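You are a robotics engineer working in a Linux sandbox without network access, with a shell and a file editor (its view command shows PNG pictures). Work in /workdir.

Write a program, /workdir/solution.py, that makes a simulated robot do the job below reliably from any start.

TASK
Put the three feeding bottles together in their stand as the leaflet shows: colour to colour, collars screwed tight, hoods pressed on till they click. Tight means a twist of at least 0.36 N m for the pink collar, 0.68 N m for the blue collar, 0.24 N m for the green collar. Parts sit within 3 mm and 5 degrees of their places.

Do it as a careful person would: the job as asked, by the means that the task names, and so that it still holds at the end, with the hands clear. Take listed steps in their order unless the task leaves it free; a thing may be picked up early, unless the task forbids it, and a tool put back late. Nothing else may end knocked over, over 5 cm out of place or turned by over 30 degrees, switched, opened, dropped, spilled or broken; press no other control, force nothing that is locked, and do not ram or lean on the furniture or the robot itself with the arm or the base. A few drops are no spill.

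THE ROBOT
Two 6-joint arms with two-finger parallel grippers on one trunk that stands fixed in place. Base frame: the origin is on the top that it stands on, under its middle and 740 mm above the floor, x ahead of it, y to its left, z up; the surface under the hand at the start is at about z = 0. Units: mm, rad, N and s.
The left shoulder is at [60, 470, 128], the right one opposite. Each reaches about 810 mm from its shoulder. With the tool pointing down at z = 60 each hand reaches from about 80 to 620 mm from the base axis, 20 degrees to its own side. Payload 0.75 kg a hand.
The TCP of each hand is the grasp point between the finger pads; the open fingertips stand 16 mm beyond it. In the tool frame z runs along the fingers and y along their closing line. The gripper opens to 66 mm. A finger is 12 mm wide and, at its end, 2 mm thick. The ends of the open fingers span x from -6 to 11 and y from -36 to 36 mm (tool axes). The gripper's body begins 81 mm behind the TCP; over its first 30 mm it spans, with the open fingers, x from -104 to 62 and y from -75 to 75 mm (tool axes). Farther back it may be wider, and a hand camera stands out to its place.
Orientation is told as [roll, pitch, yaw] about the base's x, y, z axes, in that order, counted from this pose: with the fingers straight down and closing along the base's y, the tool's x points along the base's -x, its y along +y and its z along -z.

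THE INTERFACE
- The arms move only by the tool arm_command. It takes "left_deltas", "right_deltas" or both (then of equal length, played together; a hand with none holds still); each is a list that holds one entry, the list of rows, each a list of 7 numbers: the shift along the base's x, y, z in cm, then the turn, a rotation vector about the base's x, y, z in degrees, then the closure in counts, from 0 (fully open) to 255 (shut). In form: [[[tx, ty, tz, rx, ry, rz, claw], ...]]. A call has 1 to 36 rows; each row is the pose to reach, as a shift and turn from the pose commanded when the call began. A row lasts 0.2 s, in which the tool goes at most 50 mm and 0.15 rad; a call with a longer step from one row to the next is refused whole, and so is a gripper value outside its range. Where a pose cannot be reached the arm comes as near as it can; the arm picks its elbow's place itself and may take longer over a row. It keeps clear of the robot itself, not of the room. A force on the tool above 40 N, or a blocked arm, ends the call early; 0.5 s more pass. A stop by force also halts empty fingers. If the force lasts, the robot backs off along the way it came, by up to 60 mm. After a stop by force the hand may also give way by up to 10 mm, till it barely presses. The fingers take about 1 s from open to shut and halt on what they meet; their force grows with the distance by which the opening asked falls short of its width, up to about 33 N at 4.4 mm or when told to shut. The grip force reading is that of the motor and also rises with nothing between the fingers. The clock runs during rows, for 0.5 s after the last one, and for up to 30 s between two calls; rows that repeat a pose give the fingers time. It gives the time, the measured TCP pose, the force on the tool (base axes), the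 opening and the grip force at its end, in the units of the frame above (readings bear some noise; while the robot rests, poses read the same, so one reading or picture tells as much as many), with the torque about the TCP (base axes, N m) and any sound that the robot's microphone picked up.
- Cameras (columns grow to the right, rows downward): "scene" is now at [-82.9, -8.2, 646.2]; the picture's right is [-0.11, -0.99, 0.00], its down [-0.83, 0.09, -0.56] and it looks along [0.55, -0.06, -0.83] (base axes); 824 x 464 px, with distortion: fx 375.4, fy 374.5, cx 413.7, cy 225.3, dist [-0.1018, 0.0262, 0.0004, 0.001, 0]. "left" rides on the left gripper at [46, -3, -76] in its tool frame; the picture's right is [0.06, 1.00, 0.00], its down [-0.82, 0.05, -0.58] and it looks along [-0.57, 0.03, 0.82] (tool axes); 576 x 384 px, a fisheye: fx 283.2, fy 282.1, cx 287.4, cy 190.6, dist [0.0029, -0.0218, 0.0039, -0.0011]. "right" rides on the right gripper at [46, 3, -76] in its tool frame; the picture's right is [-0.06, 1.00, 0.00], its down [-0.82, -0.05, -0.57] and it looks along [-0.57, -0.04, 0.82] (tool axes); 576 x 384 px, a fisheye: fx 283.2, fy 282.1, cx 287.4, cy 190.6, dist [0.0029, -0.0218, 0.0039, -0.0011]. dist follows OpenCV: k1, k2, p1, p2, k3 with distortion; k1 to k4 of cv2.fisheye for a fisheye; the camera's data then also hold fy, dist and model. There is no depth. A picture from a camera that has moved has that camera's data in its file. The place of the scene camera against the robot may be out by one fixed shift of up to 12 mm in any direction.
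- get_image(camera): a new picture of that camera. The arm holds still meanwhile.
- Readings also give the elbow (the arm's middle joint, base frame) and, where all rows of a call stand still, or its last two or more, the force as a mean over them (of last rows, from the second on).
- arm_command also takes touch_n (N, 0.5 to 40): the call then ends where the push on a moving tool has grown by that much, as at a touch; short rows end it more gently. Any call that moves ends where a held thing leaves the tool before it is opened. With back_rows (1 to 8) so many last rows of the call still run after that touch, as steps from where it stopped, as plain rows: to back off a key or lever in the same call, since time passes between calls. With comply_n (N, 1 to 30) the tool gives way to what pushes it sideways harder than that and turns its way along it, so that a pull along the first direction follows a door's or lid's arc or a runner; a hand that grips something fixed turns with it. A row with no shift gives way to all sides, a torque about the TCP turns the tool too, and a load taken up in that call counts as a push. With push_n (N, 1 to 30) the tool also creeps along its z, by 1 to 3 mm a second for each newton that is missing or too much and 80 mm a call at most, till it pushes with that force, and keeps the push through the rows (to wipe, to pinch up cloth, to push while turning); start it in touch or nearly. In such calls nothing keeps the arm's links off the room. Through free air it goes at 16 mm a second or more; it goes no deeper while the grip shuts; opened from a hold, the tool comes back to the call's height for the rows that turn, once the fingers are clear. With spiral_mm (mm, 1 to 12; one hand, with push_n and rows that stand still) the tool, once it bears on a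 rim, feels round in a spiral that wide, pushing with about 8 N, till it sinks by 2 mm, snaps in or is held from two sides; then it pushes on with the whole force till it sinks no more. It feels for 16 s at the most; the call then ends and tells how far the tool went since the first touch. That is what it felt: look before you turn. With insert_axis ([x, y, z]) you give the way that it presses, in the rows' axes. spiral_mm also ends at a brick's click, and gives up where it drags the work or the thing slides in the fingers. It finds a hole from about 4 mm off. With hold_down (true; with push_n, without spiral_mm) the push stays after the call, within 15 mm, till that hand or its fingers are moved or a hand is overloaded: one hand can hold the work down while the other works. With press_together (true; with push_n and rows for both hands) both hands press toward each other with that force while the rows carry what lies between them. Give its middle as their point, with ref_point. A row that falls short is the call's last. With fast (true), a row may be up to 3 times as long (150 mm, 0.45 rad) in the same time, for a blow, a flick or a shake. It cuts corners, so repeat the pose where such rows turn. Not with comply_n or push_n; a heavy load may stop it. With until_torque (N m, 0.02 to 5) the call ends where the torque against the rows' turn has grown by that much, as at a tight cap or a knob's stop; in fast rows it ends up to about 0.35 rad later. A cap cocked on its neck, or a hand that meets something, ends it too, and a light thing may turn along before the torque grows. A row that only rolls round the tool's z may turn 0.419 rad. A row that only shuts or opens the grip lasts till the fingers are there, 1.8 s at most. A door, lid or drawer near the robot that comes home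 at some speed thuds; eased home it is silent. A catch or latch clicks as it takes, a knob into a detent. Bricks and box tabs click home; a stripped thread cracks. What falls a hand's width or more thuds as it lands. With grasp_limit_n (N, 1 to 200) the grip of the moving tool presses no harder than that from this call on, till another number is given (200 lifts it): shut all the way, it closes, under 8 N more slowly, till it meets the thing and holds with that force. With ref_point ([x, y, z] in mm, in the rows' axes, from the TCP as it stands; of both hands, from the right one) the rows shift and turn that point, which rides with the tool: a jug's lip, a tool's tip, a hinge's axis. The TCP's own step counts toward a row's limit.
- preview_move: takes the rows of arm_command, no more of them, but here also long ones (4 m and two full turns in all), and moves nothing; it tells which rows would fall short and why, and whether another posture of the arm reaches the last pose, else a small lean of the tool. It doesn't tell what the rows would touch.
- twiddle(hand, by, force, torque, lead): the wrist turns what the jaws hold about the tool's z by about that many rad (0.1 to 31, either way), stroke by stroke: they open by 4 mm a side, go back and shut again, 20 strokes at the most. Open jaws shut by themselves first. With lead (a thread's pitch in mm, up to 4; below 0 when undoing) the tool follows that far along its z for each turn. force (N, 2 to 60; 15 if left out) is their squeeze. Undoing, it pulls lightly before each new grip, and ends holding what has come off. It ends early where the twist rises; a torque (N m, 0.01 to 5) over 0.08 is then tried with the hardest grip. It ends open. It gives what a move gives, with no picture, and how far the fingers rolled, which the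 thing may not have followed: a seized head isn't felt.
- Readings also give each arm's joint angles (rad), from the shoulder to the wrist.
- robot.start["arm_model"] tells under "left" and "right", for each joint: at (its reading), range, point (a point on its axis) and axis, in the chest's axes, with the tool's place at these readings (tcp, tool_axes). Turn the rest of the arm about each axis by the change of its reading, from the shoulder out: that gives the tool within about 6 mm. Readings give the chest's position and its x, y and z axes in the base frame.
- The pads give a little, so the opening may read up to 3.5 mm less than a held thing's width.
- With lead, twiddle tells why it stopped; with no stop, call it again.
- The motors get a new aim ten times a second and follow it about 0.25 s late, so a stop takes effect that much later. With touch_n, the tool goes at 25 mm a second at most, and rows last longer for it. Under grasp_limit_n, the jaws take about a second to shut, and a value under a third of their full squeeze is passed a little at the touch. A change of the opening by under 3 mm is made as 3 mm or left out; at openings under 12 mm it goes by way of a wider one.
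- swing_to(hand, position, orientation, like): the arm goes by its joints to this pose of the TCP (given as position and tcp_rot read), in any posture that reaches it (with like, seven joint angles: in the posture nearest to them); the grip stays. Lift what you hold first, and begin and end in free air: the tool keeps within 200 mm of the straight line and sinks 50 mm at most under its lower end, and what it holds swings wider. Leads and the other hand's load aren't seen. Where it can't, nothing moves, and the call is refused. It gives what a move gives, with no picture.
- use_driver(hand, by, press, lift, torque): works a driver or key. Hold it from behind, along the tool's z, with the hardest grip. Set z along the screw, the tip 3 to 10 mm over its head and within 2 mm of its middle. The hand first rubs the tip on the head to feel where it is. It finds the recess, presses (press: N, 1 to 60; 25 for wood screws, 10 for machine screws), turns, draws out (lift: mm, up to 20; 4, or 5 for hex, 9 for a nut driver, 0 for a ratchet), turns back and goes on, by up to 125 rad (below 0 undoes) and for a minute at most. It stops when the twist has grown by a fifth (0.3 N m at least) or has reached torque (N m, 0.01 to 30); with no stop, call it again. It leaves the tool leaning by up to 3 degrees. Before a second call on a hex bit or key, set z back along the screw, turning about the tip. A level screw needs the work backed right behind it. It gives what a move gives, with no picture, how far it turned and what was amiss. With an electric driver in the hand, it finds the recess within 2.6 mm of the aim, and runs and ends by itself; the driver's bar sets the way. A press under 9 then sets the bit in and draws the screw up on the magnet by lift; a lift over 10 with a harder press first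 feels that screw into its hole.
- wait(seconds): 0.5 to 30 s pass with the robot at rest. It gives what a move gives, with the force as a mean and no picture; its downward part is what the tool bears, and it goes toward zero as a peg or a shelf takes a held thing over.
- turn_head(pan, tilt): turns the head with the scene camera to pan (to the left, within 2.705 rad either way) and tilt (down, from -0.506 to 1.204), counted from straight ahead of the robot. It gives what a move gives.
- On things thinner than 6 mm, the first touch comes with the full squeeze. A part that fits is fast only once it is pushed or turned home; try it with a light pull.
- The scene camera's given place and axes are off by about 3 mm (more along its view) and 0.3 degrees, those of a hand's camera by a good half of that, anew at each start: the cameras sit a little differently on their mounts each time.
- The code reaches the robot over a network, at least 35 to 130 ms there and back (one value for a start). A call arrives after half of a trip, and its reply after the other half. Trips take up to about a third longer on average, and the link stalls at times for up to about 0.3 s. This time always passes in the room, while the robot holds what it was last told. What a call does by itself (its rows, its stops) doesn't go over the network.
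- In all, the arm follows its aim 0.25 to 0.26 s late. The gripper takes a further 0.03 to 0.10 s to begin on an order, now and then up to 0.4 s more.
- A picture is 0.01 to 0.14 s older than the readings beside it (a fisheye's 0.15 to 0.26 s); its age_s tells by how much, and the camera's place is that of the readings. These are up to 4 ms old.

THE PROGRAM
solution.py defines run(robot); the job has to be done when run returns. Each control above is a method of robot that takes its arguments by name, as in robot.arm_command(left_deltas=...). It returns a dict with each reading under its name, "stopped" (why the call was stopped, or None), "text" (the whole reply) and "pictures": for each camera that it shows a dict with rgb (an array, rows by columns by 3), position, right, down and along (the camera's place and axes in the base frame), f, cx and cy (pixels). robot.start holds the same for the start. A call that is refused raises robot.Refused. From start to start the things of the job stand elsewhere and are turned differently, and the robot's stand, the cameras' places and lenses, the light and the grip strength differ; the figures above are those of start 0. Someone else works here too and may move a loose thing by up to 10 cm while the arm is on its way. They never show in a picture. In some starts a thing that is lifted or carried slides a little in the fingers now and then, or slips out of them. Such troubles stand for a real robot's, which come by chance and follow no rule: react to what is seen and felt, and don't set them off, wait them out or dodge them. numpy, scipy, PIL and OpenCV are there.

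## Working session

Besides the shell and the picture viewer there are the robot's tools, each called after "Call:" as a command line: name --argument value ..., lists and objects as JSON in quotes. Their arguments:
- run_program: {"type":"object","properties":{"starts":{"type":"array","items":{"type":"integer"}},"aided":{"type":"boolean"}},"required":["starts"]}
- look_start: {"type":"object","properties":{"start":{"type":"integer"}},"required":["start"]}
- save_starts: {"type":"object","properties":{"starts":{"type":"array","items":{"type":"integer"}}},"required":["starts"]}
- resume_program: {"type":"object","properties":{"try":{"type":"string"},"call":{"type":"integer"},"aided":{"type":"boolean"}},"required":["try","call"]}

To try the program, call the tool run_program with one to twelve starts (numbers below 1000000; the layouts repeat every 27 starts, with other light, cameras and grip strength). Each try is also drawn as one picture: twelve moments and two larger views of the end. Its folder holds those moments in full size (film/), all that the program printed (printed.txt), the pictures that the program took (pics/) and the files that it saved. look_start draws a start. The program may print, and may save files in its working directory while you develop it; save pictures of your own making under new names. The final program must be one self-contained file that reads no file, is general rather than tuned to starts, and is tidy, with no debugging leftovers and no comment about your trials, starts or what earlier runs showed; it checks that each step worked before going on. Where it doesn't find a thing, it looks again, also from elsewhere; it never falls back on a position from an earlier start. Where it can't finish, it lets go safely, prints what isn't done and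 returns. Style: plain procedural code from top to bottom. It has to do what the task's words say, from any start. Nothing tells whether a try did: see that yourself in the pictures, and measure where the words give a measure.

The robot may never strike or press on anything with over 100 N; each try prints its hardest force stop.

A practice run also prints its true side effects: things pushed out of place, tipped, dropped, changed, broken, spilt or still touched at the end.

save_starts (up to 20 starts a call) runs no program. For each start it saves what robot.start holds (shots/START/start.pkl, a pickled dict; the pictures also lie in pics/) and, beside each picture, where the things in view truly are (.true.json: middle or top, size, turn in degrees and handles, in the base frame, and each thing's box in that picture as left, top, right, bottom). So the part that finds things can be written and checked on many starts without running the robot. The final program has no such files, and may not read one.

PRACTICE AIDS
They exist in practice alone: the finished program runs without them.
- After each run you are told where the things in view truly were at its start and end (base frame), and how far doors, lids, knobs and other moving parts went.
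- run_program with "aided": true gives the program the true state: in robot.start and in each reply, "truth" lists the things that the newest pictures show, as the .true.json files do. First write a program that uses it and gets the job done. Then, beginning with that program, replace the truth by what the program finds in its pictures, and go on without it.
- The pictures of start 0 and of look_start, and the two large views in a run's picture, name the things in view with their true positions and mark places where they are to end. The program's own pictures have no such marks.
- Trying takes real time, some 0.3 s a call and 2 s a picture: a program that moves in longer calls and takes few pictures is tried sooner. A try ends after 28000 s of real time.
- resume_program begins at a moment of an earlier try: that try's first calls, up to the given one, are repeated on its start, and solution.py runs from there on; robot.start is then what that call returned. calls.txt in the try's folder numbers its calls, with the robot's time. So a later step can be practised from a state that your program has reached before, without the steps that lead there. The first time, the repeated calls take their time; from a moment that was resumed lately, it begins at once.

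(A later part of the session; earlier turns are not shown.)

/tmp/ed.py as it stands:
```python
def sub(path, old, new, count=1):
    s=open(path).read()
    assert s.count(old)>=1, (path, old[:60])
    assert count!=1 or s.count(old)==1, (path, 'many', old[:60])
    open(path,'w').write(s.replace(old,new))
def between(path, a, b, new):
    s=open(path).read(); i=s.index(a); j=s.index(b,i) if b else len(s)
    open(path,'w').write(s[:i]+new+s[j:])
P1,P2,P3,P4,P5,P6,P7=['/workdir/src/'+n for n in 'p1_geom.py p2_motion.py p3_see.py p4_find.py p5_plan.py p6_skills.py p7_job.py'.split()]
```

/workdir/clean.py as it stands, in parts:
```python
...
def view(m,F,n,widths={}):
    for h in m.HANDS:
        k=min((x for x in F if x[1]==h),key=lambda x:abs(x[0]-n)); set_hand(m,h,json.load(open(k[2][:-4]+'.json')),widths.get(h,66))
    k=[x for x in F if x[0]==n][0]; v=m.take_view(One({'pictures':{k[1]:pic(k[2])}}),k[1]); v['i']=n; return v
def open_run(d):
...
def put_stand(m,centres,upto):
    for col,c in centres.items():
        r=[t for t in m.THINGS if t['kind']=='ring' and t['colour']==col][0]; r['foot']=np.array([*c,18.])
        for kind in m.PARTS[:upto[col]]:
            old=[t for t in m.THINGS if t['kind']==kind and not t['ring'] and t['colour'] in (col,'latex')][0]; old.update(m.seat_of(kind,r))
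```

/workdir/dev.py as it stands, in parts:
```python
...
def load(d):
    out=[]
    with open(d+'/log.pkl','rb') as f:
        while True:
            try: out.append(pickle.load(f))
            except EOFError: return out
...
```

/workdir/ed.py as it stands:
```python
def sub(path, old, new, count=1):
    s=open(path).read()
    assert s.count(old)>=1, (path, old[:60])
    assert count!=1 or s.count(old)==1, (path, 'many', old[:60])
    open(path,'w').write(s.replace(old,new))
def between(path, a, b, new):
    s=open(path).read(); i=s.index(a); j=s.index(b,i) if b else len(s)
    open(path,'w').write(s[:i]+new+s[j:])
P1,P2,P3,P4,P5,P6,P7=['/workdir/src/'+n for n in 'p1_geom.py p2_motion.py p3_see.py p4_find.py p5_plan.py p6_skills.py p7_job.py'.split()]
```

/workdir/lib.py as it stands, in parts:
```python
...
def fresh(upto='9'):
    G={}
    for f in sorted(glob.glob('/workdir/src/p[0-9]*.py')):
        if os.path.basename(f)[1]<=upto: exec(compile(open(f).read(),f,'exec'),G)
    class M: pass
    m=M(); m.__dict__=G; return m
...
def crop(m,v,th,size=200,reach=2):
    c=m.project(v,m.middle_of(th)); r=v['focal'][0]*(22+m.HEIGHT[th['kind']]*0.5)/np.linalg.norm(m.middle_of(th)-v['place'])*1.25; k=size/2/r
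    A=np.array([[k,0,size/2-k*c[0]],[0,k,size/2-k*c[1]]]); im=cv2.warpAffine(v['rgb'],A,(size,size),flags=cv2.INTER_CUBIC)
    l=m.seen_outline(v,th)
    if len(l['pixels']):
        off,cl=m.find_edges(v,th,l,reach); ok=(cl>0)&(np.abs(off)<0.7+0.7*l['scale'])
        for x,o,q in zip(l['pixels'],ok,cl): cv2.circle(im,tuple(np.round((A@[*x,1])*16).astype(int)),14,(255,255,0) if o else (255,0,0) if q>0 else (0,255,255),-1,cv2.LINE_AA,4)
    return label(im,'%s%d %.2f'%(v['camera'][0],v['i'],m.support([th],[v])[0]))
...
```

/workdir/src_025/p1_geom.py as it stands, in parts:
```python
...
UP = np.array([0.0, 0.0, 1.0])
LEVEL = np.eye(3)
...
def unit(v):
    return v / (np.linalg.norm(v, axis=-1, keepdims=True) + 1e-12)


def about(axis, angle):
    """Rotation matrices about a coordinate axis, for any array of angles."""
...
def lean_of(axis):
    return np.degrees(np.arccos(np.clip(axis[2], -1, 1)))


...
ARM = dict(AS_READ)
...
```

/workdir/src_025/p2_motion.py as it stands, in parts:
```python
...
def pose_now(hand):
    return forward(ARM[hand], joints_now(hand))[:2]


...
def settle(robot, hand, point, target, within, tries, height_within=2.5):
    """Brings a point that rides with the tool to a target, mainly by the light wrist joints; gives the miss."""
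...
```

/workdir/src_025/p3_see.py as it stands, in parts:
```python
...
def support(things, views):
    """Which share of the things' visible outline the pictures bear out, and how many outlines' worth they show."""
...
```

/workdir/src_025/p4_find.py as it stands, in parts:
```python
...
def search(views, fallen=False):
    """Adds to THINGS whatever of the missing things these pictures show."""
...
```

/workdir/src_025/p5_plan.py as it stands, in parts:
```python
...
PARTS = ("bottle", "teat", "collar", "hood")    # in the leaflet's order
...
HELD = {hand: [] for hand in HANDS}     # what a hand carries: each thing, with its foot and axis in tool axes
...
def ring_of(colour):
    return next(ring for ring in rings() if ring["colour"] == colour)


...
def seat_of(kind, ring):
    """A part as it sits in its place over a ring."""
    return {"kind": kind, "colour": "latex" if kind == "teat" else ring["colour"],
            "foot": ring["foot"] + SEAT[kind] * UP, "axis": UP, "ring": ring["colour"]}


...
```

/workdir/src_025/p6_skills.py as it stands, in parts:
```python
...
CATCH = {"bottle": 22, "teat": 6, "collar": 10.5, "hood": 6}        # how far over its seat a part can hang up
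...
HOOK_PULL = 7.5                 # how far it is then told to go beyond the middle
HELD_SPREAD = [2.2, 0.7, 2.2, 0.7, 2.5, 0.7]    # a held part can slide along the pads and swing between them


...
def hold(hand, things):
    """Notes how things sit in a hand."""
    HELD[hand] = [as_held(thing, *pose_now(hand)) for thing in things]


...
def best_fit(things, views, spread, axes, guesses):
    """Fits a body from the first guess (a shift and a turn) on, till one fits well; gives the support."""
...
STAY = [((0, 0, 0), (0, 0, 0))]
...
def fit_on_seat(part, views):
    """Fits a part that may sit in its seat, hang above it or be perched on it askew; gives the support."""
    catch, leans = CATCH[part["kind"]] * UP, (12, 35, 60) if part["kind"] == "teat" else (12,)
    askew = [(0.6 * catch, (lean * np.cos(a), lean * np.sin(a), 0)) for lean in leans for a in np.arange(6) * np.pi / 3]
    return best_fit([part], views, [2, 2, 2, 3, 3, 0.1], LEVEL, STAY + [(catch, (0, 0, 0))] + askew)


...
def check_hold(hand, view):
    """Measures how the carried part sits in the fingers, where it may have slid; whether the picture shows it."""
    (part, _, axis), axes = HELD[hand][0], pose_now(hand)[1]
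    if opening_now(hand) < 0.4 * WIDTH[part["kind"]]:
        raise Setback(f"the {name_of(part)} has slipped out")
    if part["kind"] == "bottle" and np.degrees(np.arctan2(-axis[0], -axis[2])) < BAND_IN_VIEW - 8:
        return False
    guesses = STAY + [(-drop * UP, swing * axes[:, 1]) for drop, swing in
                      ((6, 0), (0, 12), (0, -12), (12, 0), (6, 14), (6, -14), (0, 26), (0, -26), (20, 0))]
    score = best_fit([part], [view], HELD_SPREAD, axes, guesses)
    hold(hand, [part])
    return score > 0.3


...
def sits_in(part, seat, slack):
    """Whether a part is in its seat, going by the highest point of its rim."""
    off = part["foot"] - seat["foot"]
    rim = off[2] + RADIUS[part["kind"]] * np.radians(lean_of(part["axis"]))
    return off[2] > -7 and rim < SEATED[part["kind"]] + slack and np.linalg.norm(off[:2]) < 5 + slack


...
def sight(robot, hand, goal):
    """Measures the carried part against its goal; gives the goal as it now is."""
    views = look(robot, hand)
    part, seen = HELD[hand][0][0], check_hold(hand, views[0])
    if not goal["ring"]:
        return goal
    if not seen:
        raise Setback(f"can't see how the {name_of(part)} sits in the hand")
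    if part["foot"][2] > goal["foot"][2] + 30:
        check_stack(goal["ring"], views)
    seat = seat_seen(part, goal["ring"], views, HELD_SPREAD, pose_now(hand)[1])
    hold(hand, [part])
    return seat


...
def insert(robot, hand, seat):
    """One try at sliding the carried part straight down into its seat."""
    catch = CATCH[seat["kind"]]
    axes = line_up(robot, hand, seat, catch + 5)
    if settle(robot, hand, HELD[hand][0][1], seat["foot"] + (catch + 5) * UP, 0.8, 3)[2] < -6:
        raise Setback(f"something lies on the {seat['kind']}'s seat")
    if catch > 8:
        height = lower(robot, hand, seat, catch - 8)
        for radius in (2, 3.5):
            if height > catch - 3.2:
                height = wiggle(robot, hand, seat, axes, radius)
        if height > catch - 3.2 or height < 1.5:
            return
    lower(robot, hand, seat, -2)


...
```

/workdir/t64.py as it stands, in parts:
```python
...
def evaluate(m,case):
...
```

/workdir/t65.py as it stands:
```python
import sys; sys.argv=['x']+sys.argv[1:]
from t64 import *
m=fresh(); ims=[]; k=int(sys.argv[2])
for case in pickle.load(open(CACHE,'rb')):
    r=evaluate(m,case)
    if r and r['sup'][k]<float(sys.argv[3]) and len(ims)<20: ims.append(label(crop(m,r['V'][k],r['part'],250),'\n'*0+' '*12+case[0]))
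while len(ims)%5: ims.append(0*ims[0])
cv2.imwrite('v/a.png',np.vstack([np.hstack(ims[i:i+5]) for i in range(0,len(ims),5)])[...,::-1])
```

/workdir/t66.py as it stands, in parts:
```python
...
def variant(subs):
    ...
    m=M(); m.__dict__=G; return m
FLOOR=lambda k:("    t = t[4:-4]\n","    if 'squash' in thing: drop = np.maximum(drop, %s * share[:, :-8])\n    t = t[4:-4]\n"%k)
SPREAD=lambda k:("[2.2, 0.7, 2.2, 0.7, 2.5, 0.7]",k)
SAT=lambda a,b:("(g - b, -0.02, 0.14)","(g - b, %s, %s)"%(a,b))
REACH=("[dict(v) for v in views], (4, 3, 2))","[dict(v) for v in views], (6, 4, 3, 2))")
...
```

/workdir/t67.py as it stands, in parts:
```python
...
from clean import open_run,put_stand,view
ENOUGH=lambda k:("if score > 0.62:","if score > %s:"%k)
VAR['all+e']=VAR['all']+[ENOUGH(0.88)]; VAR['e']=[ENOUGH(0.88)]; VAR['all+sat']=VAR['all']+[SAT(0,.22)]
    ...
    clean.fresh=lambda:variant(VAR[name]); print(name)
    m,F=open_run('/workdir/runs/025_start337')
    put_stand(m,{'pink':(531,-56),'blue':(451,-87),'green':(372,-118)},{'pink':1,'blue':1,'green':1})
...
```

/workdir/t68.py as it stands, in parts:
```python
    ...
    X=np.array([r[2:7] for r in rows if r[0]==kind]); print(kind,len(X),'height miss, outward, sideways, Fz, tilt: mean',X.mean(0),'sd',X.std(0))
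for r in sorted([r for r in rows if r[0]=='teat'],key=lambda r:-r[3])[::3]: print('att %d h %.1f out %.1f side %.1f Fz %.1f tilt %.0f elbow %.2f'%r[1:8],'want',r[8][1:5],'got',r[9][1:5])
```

```bash
cd /workdir; cat > t69.py <<'EOF'
import sys,re,glob
for d in sorted(glob.glob('runs/024_start*')+glob.glob('runs/022_start*')):
    L=open(d+'/out.txt').read().split('\n'); rows=[]; tilt=None
    for l in L:
        q=re.search(r'pick_up +(\w+) <(\w+) (\w+) \[([^\]]*)\] (\d+)°> axes\(tilt (\d+)',l)
        if q: tilt=int(q.group(6)); lean=int(q.group(5))
        q=re.search(r'(\d+) +put_in +(\w+) <(\w+) (\w+) \[([^\]]*)\]',l)
        if q: rows.append([q.group(4),0,int(q.group(1)),0,tilt,lean,q.group(2)[0],q.group(5)])
        if rows and not rows[-1][3]:
            if 'seat_seen' in l: rows[-1][1]+=1
            q=re.search(r'(\d+) +check_seated',l)
            if q: rows[-1][3]=int(q.group(1))
    print(d[5:8],d[-2:],' '.join('%s t%d/%d x%.0f y%.0f n%d |'%(h,t,le,float(s.split()[0]),float(s.split()[1]),n-2) for k,n,a,b,t,le,h,s in rows if k=='teat'))
EOF
python3 t69.py; cat runs/026_start337/printed.txt
```

```text
022 10 r t30/0 x528 y-75 n1 | r t23/0 x450 y-108 n1 | r t22/0 x373 y-143 n1 |
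022 11 r t38/0 x545 y-77 n1 | r t25/5 x461 y-67 n1 | r t23/0 x376 y-55 n1 |
022 43 l t53/0 x535 y-50 n1 | r t22/0 x452 y-34 n1 | r t23/0 x367 y-19 n1 |
022 44 r t38/0 x536 y-44 n3 | r t22/0 x450 y-35 n1 | l t23/0 x364 y-25 n1 |
022 45 l t52/0 x533 y-56 n1 | r t23/0 x450 y-35 n1 | r t22/0 x368 y-16 n1 |
022 46 l t30/0 x527 y57 n1 | r t37/0 x447 y36 n1 | r t22/0 x363 y13 n1 |
022 47 l t53/0 x529 y40 n1 | r t52/0 x529 y42 n8 | r t37/0 x449 y61 n1 | r t37/0 x365 y79 n3 |
022 48 r t23/0 x366 y-21 n1 | r t38/0 x449 y-36 n1 | l t60/0 x533 y-54 n1 | r t24/114 x535 y-50 n1 |
022 49 l t60/0 x530 y-82 n5 | r t23/0 x451 y-111 n1 | r t20/18 x370 y-138 n1 |
022 50 r t23/0 x363 y-28 n1 | r t22/0 x449 y-37 n1 | r t26/22 x534 y-46 n1 |
022 51 r t22/0 x466 y-152 n1 | r t23/0 x466 y-67 n1 | r t37/0 x465 y19 n1 |
022 52 r t22/0 x380 y-26 n1 | l t40/23 x550 y-48 n2 |
024 54 r t64/27 x544 y58 n1 | r t37/23 x458 y59 n2 | r t30/0 x372 y59 n1 |
024 58 r t37/18 x550 y-51 n1 | r t22/0 x463 y-61 n2 | r t22/0 x378 y-72 n1 |
024 59 r t30/0 x548 y-91 n1 | r t23/0 x464 y-85 n1 | l t38/0 x378 y-77 n1 |
024 62 l t30/0 x378 y-14 n1 | r t22/0 x463 y-32 n1 | r t37/0 x544 y-55 n3 |
024 65 r t38/0 x548 y-78 n1 | r t22/0 x465 y-68 n1 | r t28/21 x378 y-56 n4 |
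024 66 l t22/0 x362 y-26 n1 | r t22/0 x447 y-34 n1 | r t38/0 x533 y-44 n1 |
024 67 r t23/0 x449 y-85 n1 | r t23/0 x371 y-118 n1 |
024 68 r t57/0 x549 y60 n1 | l t23/0 x461 y60 n1 | r t30/0 x378 y61 n1 |
024 69 r t23/0 x376 y-19 n1 | l t38/0 x458 y-36 n1 | r t37/1 x542 y-51 n1 |
024 77 r t25/23 x546 y-45 n1 | r t22/0 x461 y-59 n1 | r t22/0 x378 y-73 n1 |
024 79 l t37/22 x545 y-40 n1 | r t23/0 x462 y-62 n1 | r t23/0 x380 y-80 n1 |
024 80 r t35/21 x546 y52 n3 | l t23/0 x462 y58 n1 | r t37/0 x377 y66 n1 |
start [542.4 -39.5 162.1] [-0.138 -0.913 -0.358] [2.5, -3.6, 3.4] 21.6 [('pink feeding bottle', [531.0, -56.0, 82.0], 3), ('latex teat', [530.0, -56.0, 160.0], 20)]
open 140 [542.9 -38.2 160.8] [-0.132 -0.913 -0.355] [2.1, -2.0, 4.1] 30.2 [('pink feeding bottle', [528.0, -54.0, 80.0], 0), ('latex teat', [522.0, -50.0, 154.0], 38)]
open 110 [543.  -39.5 163.5] [-0.147 -0.922 -0.346] [3.8, -4.0, 7.6] 37.2 [('pink feeding bottle', [533.0, -57.0, 83.0], 5), ('latex teat', [532.0, -56.0, 158.0], 38)]
open 77 [541.7 -38.  158.9] [-0.138 -0.906 -0.351] [-0.3, 0.4, 1.1] 46.0 [('pink feeding bottle', [529.0, -54.0, 81.0], 0)]
back 8 [539.  -33.7 144.1] [-0.113 -0.883 -0.366] [7.1, -9.4, 0.3] 46.0 [('pink feeding bottle', [529.0, -54.0, 81.0], 0)]
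back 8 [534.9 -30.4 149.9] [-0.113 -0.883 -0.366] [8.4, -8.2, 1.0] 46.0 [('pink feeding bottle', [529.0, -53.0, 81.0], 0)]
back 8 [529.7 -27.1 157.3] [-0.115 -0.885 -0.367] [7.4, -7.4, 0.3] 46.0 [('pink feeding bottle', [528.0, -53.0, 81.0], 0)]
back 12 [521.5 -22.3 164.3] [-0.113 -0.885 -0.367] [5.9, -8.7, -0.3] 46.0 [('pink feeding bottle', [528.0, -53.0, 81.0], 0)]
back 34 [496.6  -9.5 184.8] [-0.115 -0.887 -0.367] [4.9, -6.9, 0.4] 46.0 [('pink feeding bottle', [528.0, -53.0, 81.0], 0)]
```

```bash
cd /workdir; cat > t70.py <<'EOF'
import sys; sys.argv=['x','teat']+sys.argv[1:]
from t64 import *
m=fresh(); R=[]
for case in pickle.load(open(CACHE,'rb')):
    r=evaluate(m,case)
    if not r: continue
    h=case[1]['hand']; out=m.unit((r['seat']['foot']-m.ARM[h]['shoulder'])[:2]); side=np.array([-out[1],out[0]])
    foot=r['part']['foot']-r['seat']['foot']
    R.append([r['true'][2]<20,r['err'][:2]@out,r['err'][:2]@side,r['err'][2]])
    if r['true'][2]<20 and (not r['ok'] or r['tilt']>3 or r['true'][2]>2): print(case[0],case[1]['n'],h,'grip %.0f ok %d'%(r['grip'],r['ok']),'true out %.1f side %.1f z %.1f'%(r['true'][:2]@out,r['true'][:2]@side,r['true'][2]),'est foot out %.1f side %.1f z %.1f'%(foot[:2]@out,foot[:2]@side,foot[2]),'lean %.0f/%d btilt %d'%(r['lean'],r['tilt'],r['btilt']))
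R=np.array(R,float)
for low in (0,1): X=R[R[:,0]==low]; print(low,len(X),X[:,1:].mean(0),X[:,1:].std(0))
EOF
OMP_NUM_THREADS=1 python3 t70.py; OMP_NUM_THREADS=1 python3 t68.py
```

```text
54 175 right grip 52 ok 0 true out 1.0 side 2.0 z 1.5 est foot out -0.8 side 0.5 z 1.5 lean 5/5 btilt 0
58 212 right grip 23 ok 0 true out 0.0 side 1.4 z 4.5 est foot out 0.8 side 0.9 z 5.5 lean 1/1 btilt 0
62 193 left grip 32 ok 1 true out 0.0 side 0.0 z 0.5 est foot out 0.8 side 0.5 z 1.4 lean 0/4 btilt 0
62 241 right grip 38 ok 0 true out 0.7 side 0.8 z -0.5 est foot out -3.2 side 0.1 z 1.5 lean 7/1 btilt 1
62 249 right grip 46 ok 0 true out 4.2 side 0.3 z 4.5 est foot out 7.8 side 1.5 z 5.6 lean 8/7 btilt 1
65 197 right grip 32 ok 0 true out 0.6 side -0.8 z 2.5 est foot out 1.3 side -2.1 z 2.6 lean 5/10 btilt 1
65 202 right grip 28 ok 0 true out 1.4 side -0.2 z 3.5 est foot out 2.9 side -2.4 z 3.8 lean 9/9 btilt 2
69 145 right grip 23 ok 1 true out 2.5 side 1.7 z 2.5 est foot out 2.3 side 1.9 z 2.9 lean 0/0 btilt 0
80 147 right grip 54 ok 0 true out 2.8 side -0.1 z 4.5 est foot out 3.0 side -0.1 z 4.9 lean 4/4 btilt 2
80 152 right grip 51 ok 0 true out 4.2 side -0.2 z 4.5 est foot out 3.8 side -0.4 z 5.6 lean 2/2 btilt 1
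0 36 [-0.6 -0.5  0.7] [0.7 1.0 0.7]
1 43 [-0.2 -0.1  0.7] [0.6 0.5 0.5]
bottle 70 height miss, outward, sideways, Fz, tilt: mean [ 1.6  0.6 -0.1  1.7 34.8] sd [ 2.4  0.9  1.0  0.7 14.0]
collar 69 height miss, outward, sideways, Fz, tilt: mean [ 3.4  0.5  0.0  3.1 42.3] sd [ 2.8  0.9  0.9  2.5 14.6]
teat 94 height miss, outward, sideways, Fz, tilt: mean [ 4.6  1.0 -0.1  5.1 38.1] sd [ 5.5  1.2  1.1  5.9 17.4]
att 0 h 23.8 out 7.5 side 0.4 Fz 22.1 tilt 55 elbow 1.04 want [ 17.7  67.7 -49.6 -81.0] got [  8.0  35.3 -60.6 -91.3]
att 0 h 4.8 out 3.1 side 1.0 Fz 4.0 tilt 39 elbow 0.95 want [  1.6  47.5 -12.7 -45.2] got [  0.9  40.0 -20.1 -53.5]
att 0 h 7.0 out 2.6 side -0.1 Fz 3.6 tilt 63 elbow 0.89 want [  6.6  27.7  40.4 -24.6] got [  4.6  20.7  57.4 -34.7]
att 0 h 1.4 out 2.0 side -0.8 Fz 4.8 tilt 37 elbow 0.97 want [  1.4  33.8   2.5 -35.2] got [ -2.5  42.1   6.7 -54.3]
att 1 h 6.1 out 1.7 side -0.9 Fz 2.2 tilt 33 elbow 0.75 want [ -6.0  53.0  -6.3 -44.7] got [ -7.1  38.7  -7.4 -41.4]
att 0 h 2.0 out 1.6 side -1.0 Fz 4.1 tilt 41 elbow 0.99 want [  2.1  46.5  14.0 -44.5] got [  0.2  48.2  21.0 -55.1]
att 0 h 2.3 out 1.5 side 0.3 Fz 3.9 tilt 39 elbow 1.04 want [  3.5  40.4 -11.8 -41.2] got [  4.5  33.8 -14.1 -41.6]
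att 0 h 1.4 out 1.5 side -0.2 Fz 2.7 tilt 37 elbow 0.86 want [ -1.6  48.2   6.6 -45.6] got [  0.6  41.4   7.6 -45.1]
att 4 h 22.1 out 1.4 side -0.5 Fz 27.2 tilt 75 elbow 1.31 want [ 31.2  26.3 112.3  11.1] got [  5.5  14.6 104.6   9.2]
att 1 h 7.6 out 1.3 side 0.0 Fz 2.7 tilt 63 elbow 0.89 want [  7.0  28.2  42.7 -25.0] got [  3.2  17.3  39.7 -23.2]
att 2 h 2.4 out 1.3 side -1.5 Fz 4.1 tilt 17 elbow 1.09 want [  0.7  47.6  -1.9 -46.5] got [ -3.4  48.0  -7.1 -51.6]
att 0 h 2.0 out 1.2 side -0.2 Fz 8.3 tilt 23 elbow 1.55 want [  7.8  34.6  -5.8 -39.6] got [  7.1  30.3 -11.5 -38.8]
att 0 h 2.0 out 1.2 side 1.0 Fz 4.4 tilt 35 elbow 1.88 want [ 14.5  31.7 -18.7 -43.3] got [ 12.3  30.1 -22.1 -46.1]
att 0 h 2.5 out 1.1 side -0.6 Fz 10.2 tilt 21 elbow 1.25 want [  4.2  39.2  -4.0 -41.2] got [  1.5  37.9 -13.2 -43.6]
att 0 h 3.9 out 1.1 side -0.2 Fz 0.8 tilt 26 elbow 1.00 want [ -0.9  52.5   5.0 -50.0] got [ -1.0  41.0   4.1 -43.9]
att 0 h 3.5 out 1.0 side 0.3 Fz 1.5 tilt 39 elbow 0.95 want [  1.3  33.4  -1.9 -34.6] got [  4.4  16.7  -1.7 -21.8]
att 0 h 1.9 out 0.9 side 0.0 Fz 5.0 tilt 22 elbow 1.18 want [  3.0  40.0  -3.4 -40.6] got [  0.0  40.5  -9.1 -43.9]
att 0 h 2.8 out 0.8 side -0.4 Fz 3.1 tilt 22 elbow 0.91 want [ -3.8  54.6  -2.9 -49.8] got [ -4.2  47.3  -5.2 -46.6]
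att 0 h 3.1 out 0.7 side 0.2 Fz 2.0 tilt 34 elbow 1.00 want [  1.4  39.0   6.2 -34.9] got [  2.2  28.0   5.4 -28.9]
att 0 h 2.4 out 0.7 side -0.5 Fz 2.8 tilt 31 elbow 0.90 want [ -1.9  41.9   0.8 -40.0] got [  0.2  30.9  -2.7 -32.5]
att 1 h 3.0 out 0.6 side 0.8 Fz 1.0 tilt 60 elbow 0.96 want [  7.7  28.0  38.3 -27.1] got [  6.8  20.3  24.5 -25.7]
att 0 h 2.6 out 0.5 side 0.0 Fz 2.4 tilt 24 elbow 0.98 want [ -0.8  41.4  -0.2 -40.6] got [ -2.8  37.2  -0.3 -38.7]
att 0 h 4.6 out 0.5 side 0.4 Fz 1.4 tilt 37 elbow 0.93 want [  0.8  50.3 -10.9 -48.2] got [ -2.3  42.6 -12.5 -42.8]
att 0 h 3.0 out 0.3 side -0.4 Fz 3.1 tilt 22 elbow 0.94 want [ -1.8  41.8   0.2 -40.0] got [ -5.9  40.2  -2.0 -39.7]
att 0 h 2.1 out 0.2 side -0.5 Fz 2.4 tilt 24 elbow 1.00 want [ -0.7  37.5  -1.3 -36.7] got [ -3.8  36.4  -0.2 -36.7]
att 1 h 1.6 out 0.1 side 0.5 Fz 3.1 tilt 58 elbow 1.18 want [ 12.6  30.3  45.6 -26.9] got [ 10.5  31.0  50.4 -29.8]
att 0 h 2.2 out -0.0 side 0.4 Fz 1.8 tilt 49 elbow 1.24 want [  9.2  30.8  20.1 -37.8] got [  4.1  35.9  21.4 -45.8]
att 0 h 2.1 out -0.1 side -0.9 Fz 2.5 tilt 56 elbow 0.93 want [  6.4  32.3  30.2 -32.2] got [  6.7  23.4  26.6 -22.5]
att 0 h 1.4 out -0.2 side -0.5 Fz 3.0 tilt 20 elbow 0.95 want [ -1.1  39.0   1.4 -37.5] got [ -1.5  34.9   4.1 -32.0]
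att 0 h 1.9 out -0.2 side 0.2 Fz 2.8 tilt 23 elbow 0.94 want [ -1.7  41.6  -2.9 -38.7] got [ -7.1  45.5  -4.5 -40.9]
att 0 h 1.8 out -0.7 side 0.5 Fz 2.7 tilt 91 elbow 1.55 want [24.4  6.5 18.2 14.6] got [20.3  7.5 15.6 14.7]
att 2 h 2.1 out -2.1 side -0.1 Fz 0.3 tilt 50 elbow 0.60 want [-10.2  74.1  -3.7 -63.8] got [-33.2 114.4  -2.4 -89.4]/workdir/t68.py:19: DeprecationWarning: Arrays of 2-dimensional vectors are deprecated. Use arrays of 3-dimensional vectors instead. (deprecated in NumPy 2.0)
  rows.append((kind,att,float(q.group(2))-float(q.group(3)),dr@out,np.cross(out,dr),vec(q.group(5))[2],m.lean_of(-A[:,2]),Q[0][2],want*1000,(Q[1]-Q[0])*1000)); miss=None; att+=1
```

```bash
cd /workdir; cat > /tmp/e1.py <<'EOF'
from ed import *
sub(P3,'''    t = t[4:-4]
''','''    if "squash" in thing:       # a gripped teat is seen against other teats, and its own shade
        drop = np.maximum(drop, 0.4 * share[:, :-8])
    t = t[4:-4]
''')
sub(P6,'''HELD_SPREAD = [2.2, 0.7, 2.2, 0.7, 2.5, 0.7]    # a held part can slide along the pads and swing between them
''','''SWERVE = {"bottle": 0.6, "teat": 1.3, "collar": 0.5, "hood": 0}     # how far out the soft arm strays as it lowers

# A held part can slide along the pads and swing between them; the soft teat can lean any way.
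HELD_SPREAD = {kind: [2.2, 1.2, 2.2, 4, 5, 4] if kind == "teat" else [2.2, 0.7, 2.2, 0.7, 2.5, 0.7] for kind in PARTS}

# How a part can lie askew on its seat: its lean (degrees), and how far it is then off to that side and up.
ASKEW = {"bottle": [(12, 0, 13)], "teat": [(12, 2, 3.5), (35, 5, 0), (60, 9, -3), (85, 12, -5)],
         "collar": [(12, 0, 6.3)], "hood": [(12, 0, 3.6)]}
''')
sub(P6,'''    catch, leans = CATCH[part["kind"]] * UP, (12, 35, 60) if part["kind"] == "teat" else (12,)
    askew = [(0.6 * catch, (lean * np.cos(a), lean * np.sin(a), 0)) for lean in leans for a in np.arange(6) * np.pi / 3]
    return best_fit([part], views, [2, 2, 2, 3, 3, 0.1], LEVEL, STAY + [(catch, (0, 0, 0))] + askew)
''','''    guesses = STAY + [(CATCH[part["kind"]] * UP, (0, 0, 0))]
    for lean, aside, up in ASKEW[part["kind"]]:
        for angle in np.linspace(0, 2 * np.pi, 6 + lean // 14, endpoint=False):
            side = about(2, angle)[:, 0]
            guesses.append((aside * side + up * UP, lean * np.cross(UP, side)))
    return best_fit([part], views, [2, 2, 2, 3, 3, 0.1], LEVEL, guesses)
''')
sub(P6,'best_fit([part], [view], HELD_SPREAD, axes, guesses)','best_fit([part], [view], HELD_SPREAD[part["kind"]], axes, guesses)')
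sub(P6,'views, HELD_SPREAD, pose_now(hand)[1])','views, HELD_SPREAD[part["kind"]], pose_now(hand)[1])')
sub(P6,'''    if settle(robot, hand, HELD[hand][0][1], seat["foot"] + (catch + 5) * UP, 0.8, 3)[2] < -6:
''','''    inward = SWERVE[seat["kind"]] * unit((ARM[hand]["shoulder"] - seat["foot"]) * [1, 1, 0])
    if settle(robot, hand, HELD[hand][0][1], seat["foot"] + inward + (catch + 5) * UP, 0.8, 3)[2] < -6:
''')
EOF
python3 /tmp/e1.py; cat runs/025_start337/printed.txt | head -40; cat replay.py; cat m2.py; grep -n "def crop" -A12 lib.py t65.py
```

```text
Setback: can't bring the teat to its place
Setback: can't bring the teat to its place
Setback: the latex teat doesn't sit right
Setback: the latex teat doesn't sit right
Setback: the latex teat doesn't sit right
Setback: the latex teat isn't where it was
Setback: the latex teat isn't where it was
Setback: the latex teat isn't where it was
Setback: the latex teat isn't where it was
Setback: the latex teat isn't where it was
Setback: the latex teat isn't where it was
Setback: the latex teat isn't where it was
Setback: the latex teat isn't where it was
Setback: the latex teat isn't where it was
Setback: the latex teat isn't where it was
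Setback: the latex teat isn't where it was
Setback: the latex teat isn't where it was
Setback: the latex teat isn't where it was
Setback: the latex teat isn't where it was
Setback: the latex teat isn't where it was
Setback: the latex teat isn't where it was
Setback: the latex teat isn't where it was
Not done: the teat of the pink bottle isn't in place
Not done: the collar of the pink bottle isn't in place
Not done: the hood of the pink bottle isn't in place
"""Development only: replays a logged try and saves the state at every look as a case."""
import sys,os,pickle,copy,glob,io,contextlib,numpy as np,cv2
from dev import load
from lib import fresh
import tracer
import functools
@functools.lru_cache(None)
def pic_files(d):
    fs=sorted((f for f in glob.glob(d+'/pics/*.png') if '/000_' not in f),key=lambda f:int(os.path.basename(f).split('_')[0]))
    ns=[(i,e[1]['camera']) for i,e in enumerate(load(d)) if e[0]=='get_image']
    assert all(c in os.path.basename(f) for (i,c),f in zip(ns,fs))
    return {i:f for (i,c),f in zip(ns,fs)}
def with_rgb(d,r,n):
    for c,p in r.get('pictures',{}).items():
        if 'rgb' not in p: p['rgb']=cv2.imread(pic_files(d)[n])[:,:,::-1]
    return r
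class Done(BaseException): pass
class Replay:
    class Refused(Exception): pass
    def __init__(s,d): s.d=d; s.L=load(d); s.start=s.L[0][2]; s.n=0
    def __getattr__(s,name):
        def f(**k):
            s.n+=1
            if s.n>=len(s.L): raise Done
            n,a,r,_=s.L[s.n]; assert n==name,(s.n,n,name)
            if 'refused' in r: raise s.Refused(r['refused'])
            return with_rgb(s.d,copy.deepcopy(r),s.n)
        return f
def dump(d):
    G={}; exec(compile(open(d+'/solution.py').read().split('\nimport sys\n')[0],'sol','exec'),G); r=Replay(d); cases=[]; take=G['take_view']
    def tv(robot,camera):
        if r.n>30 and r.L[r.n][0]!='get_image':
            G['READING'].pop('pictures',None); f=sys._getframe(1); names=[]
            while f and len(names)<6: names.append(f.f_code.co_name); f=f.f_back
            cases.append(dict(n=r.n+1,hand=camera,by=[x for x in names if x[0]!='<'],state=pickle.dumps({k:G[k] for k in tracer.STATE})))
        return take(robot,camera)
    G['take_view']=tv
    try:
        with contextlib.redirect_stdout(io.StringIO()): G['run'](r)
    except (Done,r.Refused): pass
    except AssertionError as e: print('diverged',e)
    pickle.dump(cases,open(d+'/cases.pkl','wb')); print(d,len(cases),r.n,len(r.L),flush=True)
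LOGS={}; M=[]
def cases(d): return pickle.load(open(d+'/cases.pkl','rb'))
def set_state(m,state):
    G=m.__dict__
    for k,v in state.items():
        if k=='ERRORS': m.ERRORS[:]=0; m.correct_cameras(v,[])
        elif isinstance(v,list): G[k][:]=v
        elif isinstance(v,dict): G[k].update(v)
        else: G[k]=v
def open_case(m,d,c):
    """sets the state, gives the views and the truth"""
    if d not in LOGS: LOGS.clear(); LOGS[d]=load(d)
    L=LOGS[d]; set_state(m,pickle.loads(c['state'])); V=[]; T=[]; n=c['n']
    while n<len(L) and L[n][0]=='get_image':
        r=with_rgb(d,copy.deepcopy(L[n][2]),n)
        class One:
            def get_image(s,camera): return r
        v=m.take_view(One(),L[n][1]['camera']); v['i']=n; V.append(v); T+=[t for t in r.get('truth') or [] if 'size' in t]; n+=1
    return V,T
def case_at(m,d,n): 
    c=[c for c in cases(d) if c['n']<=n][-1]; return open_case(m,d,c)
def true_of(m,t,T):
    c=[u for u in T if u['name']==m.name_of(t).replace('bottle','feeding bottle')]
    return min(c,key=lambda u:np.linalg.norm(m.middle_of(t)-u['centre'])) if c else None
if __name__=='__main__':
    for d in sys.argv[1:]: dump(d)
"""python3 m2.py RUN START CALL,CALL,... [crop] -> v/a.png; pictures of a clean run by call number"""
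import cv2,numpy as np,glob,sys,os
d=f'/workdir/runs/{sys.argv[1]}_start{sys.argv[2]}'
P={int(os.path.basename(f).split('_')[0])-1:f for f in glob.glob(d+'/pics/*.png')}
ims=[]
for n in sys.argv[3].split(','):
    n=max(k for k in P if k<=int(n)); f=P[n]
    im=cv2.imread(f); im=im if im.shape[1]==576 else im[40:424,124:700].copy()
    if len(sys.argv)>4: im=im[60:330,120:456].copy()
    cv2.putText(im,f'{n} {f.split("_")[-1][:-4]}',(4,16),0,0.5,(0,255,255),1); ims.append(im)
w=(2 if len(ims)<=4 else 3) if len(sys.argv)<=4 else 4
while len(ims)%w: ims.append(0*ims[0])
o=np.vstack([np.hstack(ims[i:i+w]) for i in range(0,len(ims),w)])
if w==3: o=cv2.resize(o,None,fx=.8,fy=.8,interpolation=cv2.INTER_AREA)
cv2.imwrite('/workdir/v/a.png',o)
lib.py:54:def crop(m,v,th,size=200,reach=2):
lib.py-55-    c=m.project(v,m.middle_of(th)); r=v['focal'][0]*(22+m.HEIGHT[th['kind']]*0.5)/np.linalg.norm(m.middle_of(th)-v['place'])*1.25; k=size/2/r
lib.py-56-    A=np.array([[k,0,size/2-k*c[0]],[0,k,size/2-k*c[1]]]); im=cv2.warpAffine(v['rgb'],A,(size,size),flags=cv2.INTER_CUBIC)
lib.py-57-    l=m.seen_outline(v,th)
lib.py-58-    if len(l['pixels']):
lib.py-59-        off,cl=m.find_edges(v,th,l,reach); ok=(cl>0)&(np.abs(off)<0.7+0.7*l['scale'])
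lib.py-60-        for x,o,q in zip(l['pixels'],ok,cl): cv2.circle(im,tuple(np.round((A@[*x,1])*16).astype(int)),14,(255,255,0) if o else (255,0,0) if q>0 else (0,255,255),-1,cv2.LINE_AA,4)
lib.py-61-    return label(im,'%s%d %.2f'%(v['camera'][0],v['i'],m.support([th],[v])[0]))
lib.py-62-def aligned(R,T):
lib.py-63-    P=np.array([c for (n,c,_),r in zip(truth_points(T),R) if r[1] is not None]); E=np.array([r[1] for r in R if r[1] is not None]); ok=np.linalg.norm(E-np.median(E,0),axis=1)<10
lib.py-64-    w=np.sum(((P-P[ok].mean(0))[:,0]*(E-E[ok].mean(0))[:,1]-(P-P[ok].mean(0))[:,1]*(E-E[ok].mean(0))[:,0])[ok])/np.sum((P-P[ok].mean(0))[ok,:2]**2)
lib.py-65-    f=lambda c:E[ok].mean(0)*[1,1,0]+np.cross([0,0,w],c-P[ok].mean(0))
lib.py-66-    return f,np.degrees(w)
```

```bash
cd /workdir; cat > t71.py <<'EOF'
import sys
import clean, t66
from t66 import *
from clean import open_run,put_stand,view
VAR={'base':[],'reach':[REACH]}
for name in sys.argv[2:]:
    clean.fresh=lambda:variant(VAR[name]); print(name)
    m,F=open_run('/workdir/runs/025_start337')
    put_stand(m,{'pink':(531,-56),'blue':(451,-87),'green':(372,-118)},{'pink':1,'blue':1,'green':1})
    teat=max([t for t in m.THINGS if t['kind']=='teat'],key=lambda t:t['foot'][1]); ims=[]
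    for n in (281,288,295,301,306,313,320,328):
        W={'left':22}; V=[view(m,F,n+k,W) for k in range(3)]; tcp,A=m.pose_now('left')
        if n==281: teat.update(axis=m.UP,foot=tcp+A@m.GRIP_POINT-23.5*m.UP); m.hold('left',[teat])
        take=m.take_view; it=iter(V); m.take_view=lambda r,c:next(it)
        seat=m.sight(None,'left',m.seat_of('teat',m.ring_of('pink'))); m.take_view=take
        print(n,'off',teat['foot']-seat['foot'],'lean',teat['axis'][:2]*57.3,' '.join('%.2f'%m.support([teat],[u])[0] for u in V),m.sits_in(teat,seat,0.72))
print([ (n,c[0]) for n,c,f in F if 328<n<440])
EOF
OMP_NUM_THREADS=1 python3 t71.py base reach
```

```text
base
281 off [-0.2 -3.3 45.1] lean [-1.1  3.9] 0.92 0.15 0.79 False
288 off [ 2.1 -1.6  5.0] lean [-2.8 -0.6] 0.95 0.36 0.68 False
295 off [ 0.3 -3.3  3.6] lean [-2.9  3.0] 0.93 0.40 0.75 False
301 off [ 3.3 -7.7  4.8] lean [-3.9  8.6] 0.96 0.40 0.61 False
306 off [ 3.1 -0.5 42.8] lean [ 0.5 -0.6] 0.82 0.00 0.69 False
313 off [ 2.7 -3.5  5.4] lean [-6.0  3.3] 0.78 0.00 0.75 False
320 off [ 3.5 -2.4  5.3] lean [-4.6  3.2] 0.78 0.00 0.81 False
328 off [ 2.1 -1.1  1.3] lean [-5.0  1.1] 0.71 0.00 0.66 True
reach
281 off [-0.5 -2.7 45.0] lean [-0.8  3.5] 0.91 0.25 0.79 False
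288 off [ 2.0 -1.1  4.8] lean [-2.8 -0.3] 0.95 0.36 0.71 False
295 off [ 0.0 -1.6  3.4] lean [-2.8  1.8] 0.95 0.33 0.71 False
301 off [ 3.0 -7.5  4.8] lean [-3.9  8.8] 0.96 0.33 0.64 False
306 off [ 3.2 -0.7 42.6] lean [ 0.6 -0.7] 0.83 0.00 0.72 False
313 off [ 2.6 -3.5  5.3] lean [-5.9  3.2] 0.77 0.00 0.77 False
320 off [ 3.4 -2.4  5.4] lean [-4.6  3.1] 0.78 0.00 0.78 False
328 off [ 3.4 -1.7  0.7] lean [-8.7  2.7] 0.70 0.00 0.69 False
[(329, 's'), (330, 'r'), (333, 'l'), (334, 's'), (335, 'r'), (340, 'r'), (341, 's'), (342, 'l'), (347, 'r'), (349, 'r'), (350, 's'), (351, 'l'), (354, 'r'), (355, 's'), (356, 'l'), (359, 'r'), (360, 's'), (361, 'l'), (365, 'r'), (366, 's'), (367, 'l'), (372, 'r'), (374, 'r'), (375, 's'), (376, 'l'), (382, 'r'), (383, 's'), (384, 'l'), (387, 'r'), (388, 's'), (389, 'l'), (393, 'r'), (394, 's'), (395, 'l'), (398, 's'), (399, 'l'), (400, 'r'), (402, 'l'), (404, 'r'), (406, 'l'), (408, 'r'), (412, 'r'), (413, 's'), (414, 'l'), (417, 's'), (418, 'l'), (419, 'r'), (421, 'l'), (423, 'r'), (425, 'l'), (427, 'r'), (431, 'r'), (432, 's'), (433, 'l'), (437, 'r'), (439, 'r')]
```

```bash
cd /workdir; cat > t71.py <<'EOF'
import sys
import clean, t66
from t66 import *
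from clean import open_run,put_stand,view
ENOUGH=lambda k:("if score > 0.62:","if score > %s:"%k)
VAR={'base':[],'reach':[REACH],'e':[REACH,ENOUGH(0.88)]}
for name in sys.argv[2:]:
    clean.fresh=lambda:variant(VAR[name]); print(name)
    m,F=open_run('/workdir/runs/025_start337')
    put_stand(m,{'pink':(531,-56),'blue':(451,-87),'green':(372,-118)},{'pink':1,'blue':1,'green':1})
    teat=max([t for t in m.THINGS if t['kind']=='teat'],key=lambda t:t['foot'][1]); ims=[]
    for n in (281,288,295,301,306,313,320,328):
        W={'left':22}; V=[view(m,F,n+k,W) for k in range(3)]; tcp,A=m.pose_now('left')
        if n==281: teat.update(axis=m.UP,foot=tcp+A@m.GRIP_POINT-23.5*m.UP); m.hold('left',[teat])
        take=m.take_view; it=iter(V); m.take_view=lambda r,c:next(it)
        seat=m.sight(None,'left',m.seat_of('teat',m.ring_of('pink'))); m.take_view=take
        print(n,'tilt %.0f'%m.lean_of(-A[:,2]),'off',teat['foot']-seat['foot'],'lean',teat['axis'][:2]*57.3,' '.join('%.2f'%m.support([teat],[u])[0] for u in V),m.sits_in(teat,seat,0.72))
        if n>300: ims+=[crop(m,V[0],teat,300),crop(m,V[2],teat,300)]
cv2.imwrite('v/a.png',np.vstack([np.hstack(ims[i:i+4]) for i in range(2,10,4)])[...,::-1])
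EOF
OMP_NUM_THREADS=1 python3 t71.py e
```

```text
e
281 tilt 65 off [-0.5 -2.7 45.0] lean [-0.8  3.5] 0.91 0.25 0.79 False
288 tilt 62 off [ 2.0 -1.1  4.8] lean [-2.8 -0.3] 0.95 0.36 0.71 False
295 tilt 65 off [ 0.0 -1.6  3.4] lean [-2.8  1.8] 0.95 0.33 0.71 False
301 tilt 64 off [ 3.0 -7.5  4.8] lean [-3.9  8.8] 0.96 0.33 0.64 False
306 tilt 58 off [ 3.2 -0.7 42.6] lean [ 0.6 -0.7] 0.83 0.00 0.72 False
313 tilt 61 off [ 2.6 -3.5  5.3] lean [-5.9  3.2] 0.77 0.00 0.77 False
320 tilt 58 off [ 3.4 -2.4  5.4] lean [-4.6  3.1] 0.78 0.00 0.78 False
328 tilt 56 off [ 3.4 -1.7  0.7] lean [-8.7  2.7] 0.70 0.00 0.69 False
```

View /workdir/v/a.png

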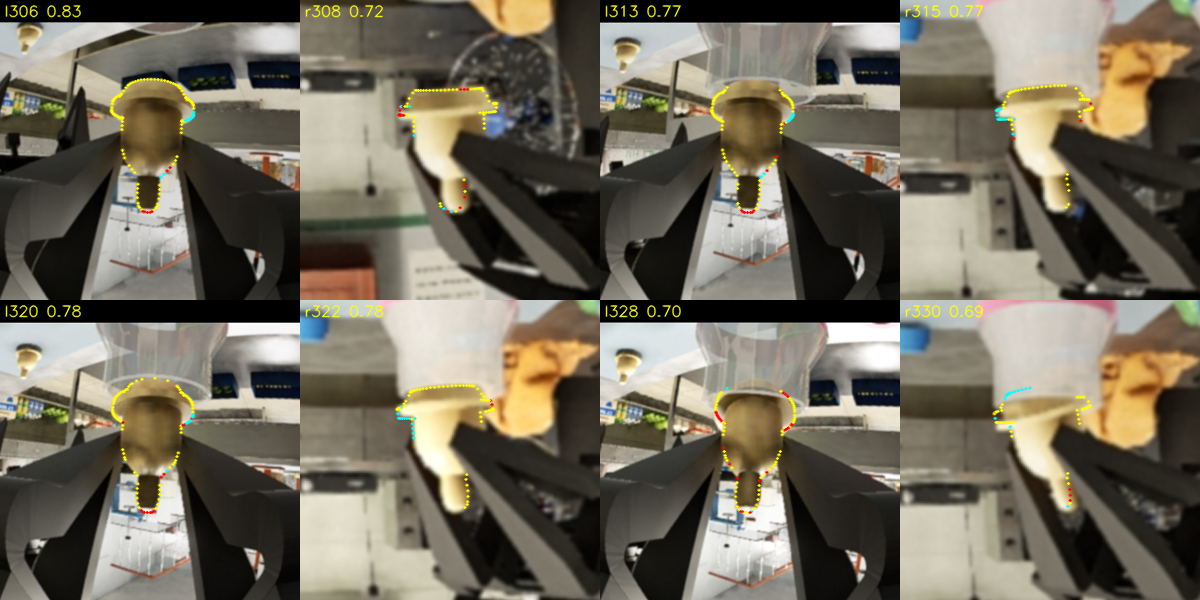

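```bash
cd /workdir; python3 - <<'EOF'
s=open('t71.py').read()
s=s.replace("VAR={'base':[],'reach':[REACH],'e':[REACH,ENOUGH(0.88)]}","""SP=lambda k:("[2.2, 1.2, 2.2, 4, 5, 4]",k)
R2=lambda k:("[dict(v) for v in views], (4, 3, 2))","[dict(v) for v in views], %s)"%k)
VAR={'base':[],'reach':[REACH],'a':[REACH,SP("[2.2, 1.2, 2.2, 4, 12, 4]")],'b':[R2("(6,5,4,3,3,2)"),SP("[3, 1.2, 3, 4, 12, 4]")],'c':[R2("(6,5,4,3,3,2)"),SP("[2.2, 1.2, 2.2, 8, 10, 8]")]}""")
open('t71.py','w').write(s)
EOF
OMP_NUM_THREADS=1 python3 t71.py a c b
```

```text
a
281 tilt 65 off [-0.1 -3.3 45.1] lean [-1.4  4.1] 0.90 0.23 0.79 False
288 tilt 62 off [ 2.2 -2.0  5.6] lean [-2.8  0.1] 0.95 0.29 0.73 False
295 tilt 65 off [ 0.0 -1.3  3.4] lean [-2.7  1.5] 0.95 0.44 0.71 False
301 tilt 64 off [ 3.3 -8.1  5.0] lean [-4.1  9.2] 0.96 0.40 0.60 False
306 tilt 58 off [ 3.3 -0.8 42.6] lean [ 0.6 -0.6] 0.82 0.00 0.72 False
313 tilt 61 off [ 2.9 -3.5  5.3] lean [-6.4  3.4] 0.77 0.00 0.78 False
320 tilt 58 off [ 3.6 -2.4  5.3] lean [-5.0  3.2] 0.79 0.00 0.78 False
328 tilt 56 off [ 3.5 -1.4  0.7] lean [-9.1  3.5] 0.73 0.00 0.62 False
c
281 tilt 65 off [-0.2 -3.2 45.0] lean [-1.5  4.3] 0.90 0.14 0.80 False
288 tilt 62 off [ 1.8 -0.7  4.5] lean [-3.1  0.5] 0.93 0.43 0.71 False
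295 tilt 65 off [-0.0 -2.2  3.5] lean [-2.7  2.6] 0.95 0.20 0.71 False
301 tilt 64 off [ 3.3 -8.1  5.0] lean [-4.0  8.9] 0.94 0.43 0.64 False
306 tilt 58 off [ 3.2 -0.7 42.6] lean [ 0.7 -0.6] 0.82 0.00 0.74 False
313 tilt 61 off [ 2.8 -3.7  5.3] lean [-6.4  3.5] 0.80 0.00 0.78 False
320 tilt 58 off [ 3.7 -2.4  5.3] lean [-5.1  3.4] 0.78 0.00 0.79 False
328 tilt 56 off [ 3.3 -1.7  0.6] lean [-8.9  3.4] 0.69 0.00 0.72 False
b
281 tilt 65 off [-0.1 -3.3 45.3] lean [-1.3  4.2] 0.91 0.23 0.80 False
288 tilt 62 off [ 2.1 -1.7  5.0] lean [-3.2  0.5] 0.93 0.50 0.74 False
295 tilt 65 off [ 0.1 -2.1  3.5] lean [-2.7  2.0] 0.93 0.33 0.73 False
301 tilt 64 off [ 3.4 -8.2  5.0] lean [-4.1  9.2] 0.96 0.33 0.65 False
306 tilt 58 off [ 3.2 -0.7 42.7] lean [ 0.8 -0.6] 0.82 0.00 0.71 False
313 tilt 61 off [ 2.8 -3.5  5.3] lean [-5.9  3.3] 0.79 0.00 0.75 False
320 tilt 58 off [ 3.7 -2.4  5.2] lean [-5.1  3.4] 0.77 0.00 0.79 False
328 tilt 56 off [ 3.3 -1.6  0.6] lean [-8.9  3.0] 0.69 0.00 0.64 False
```

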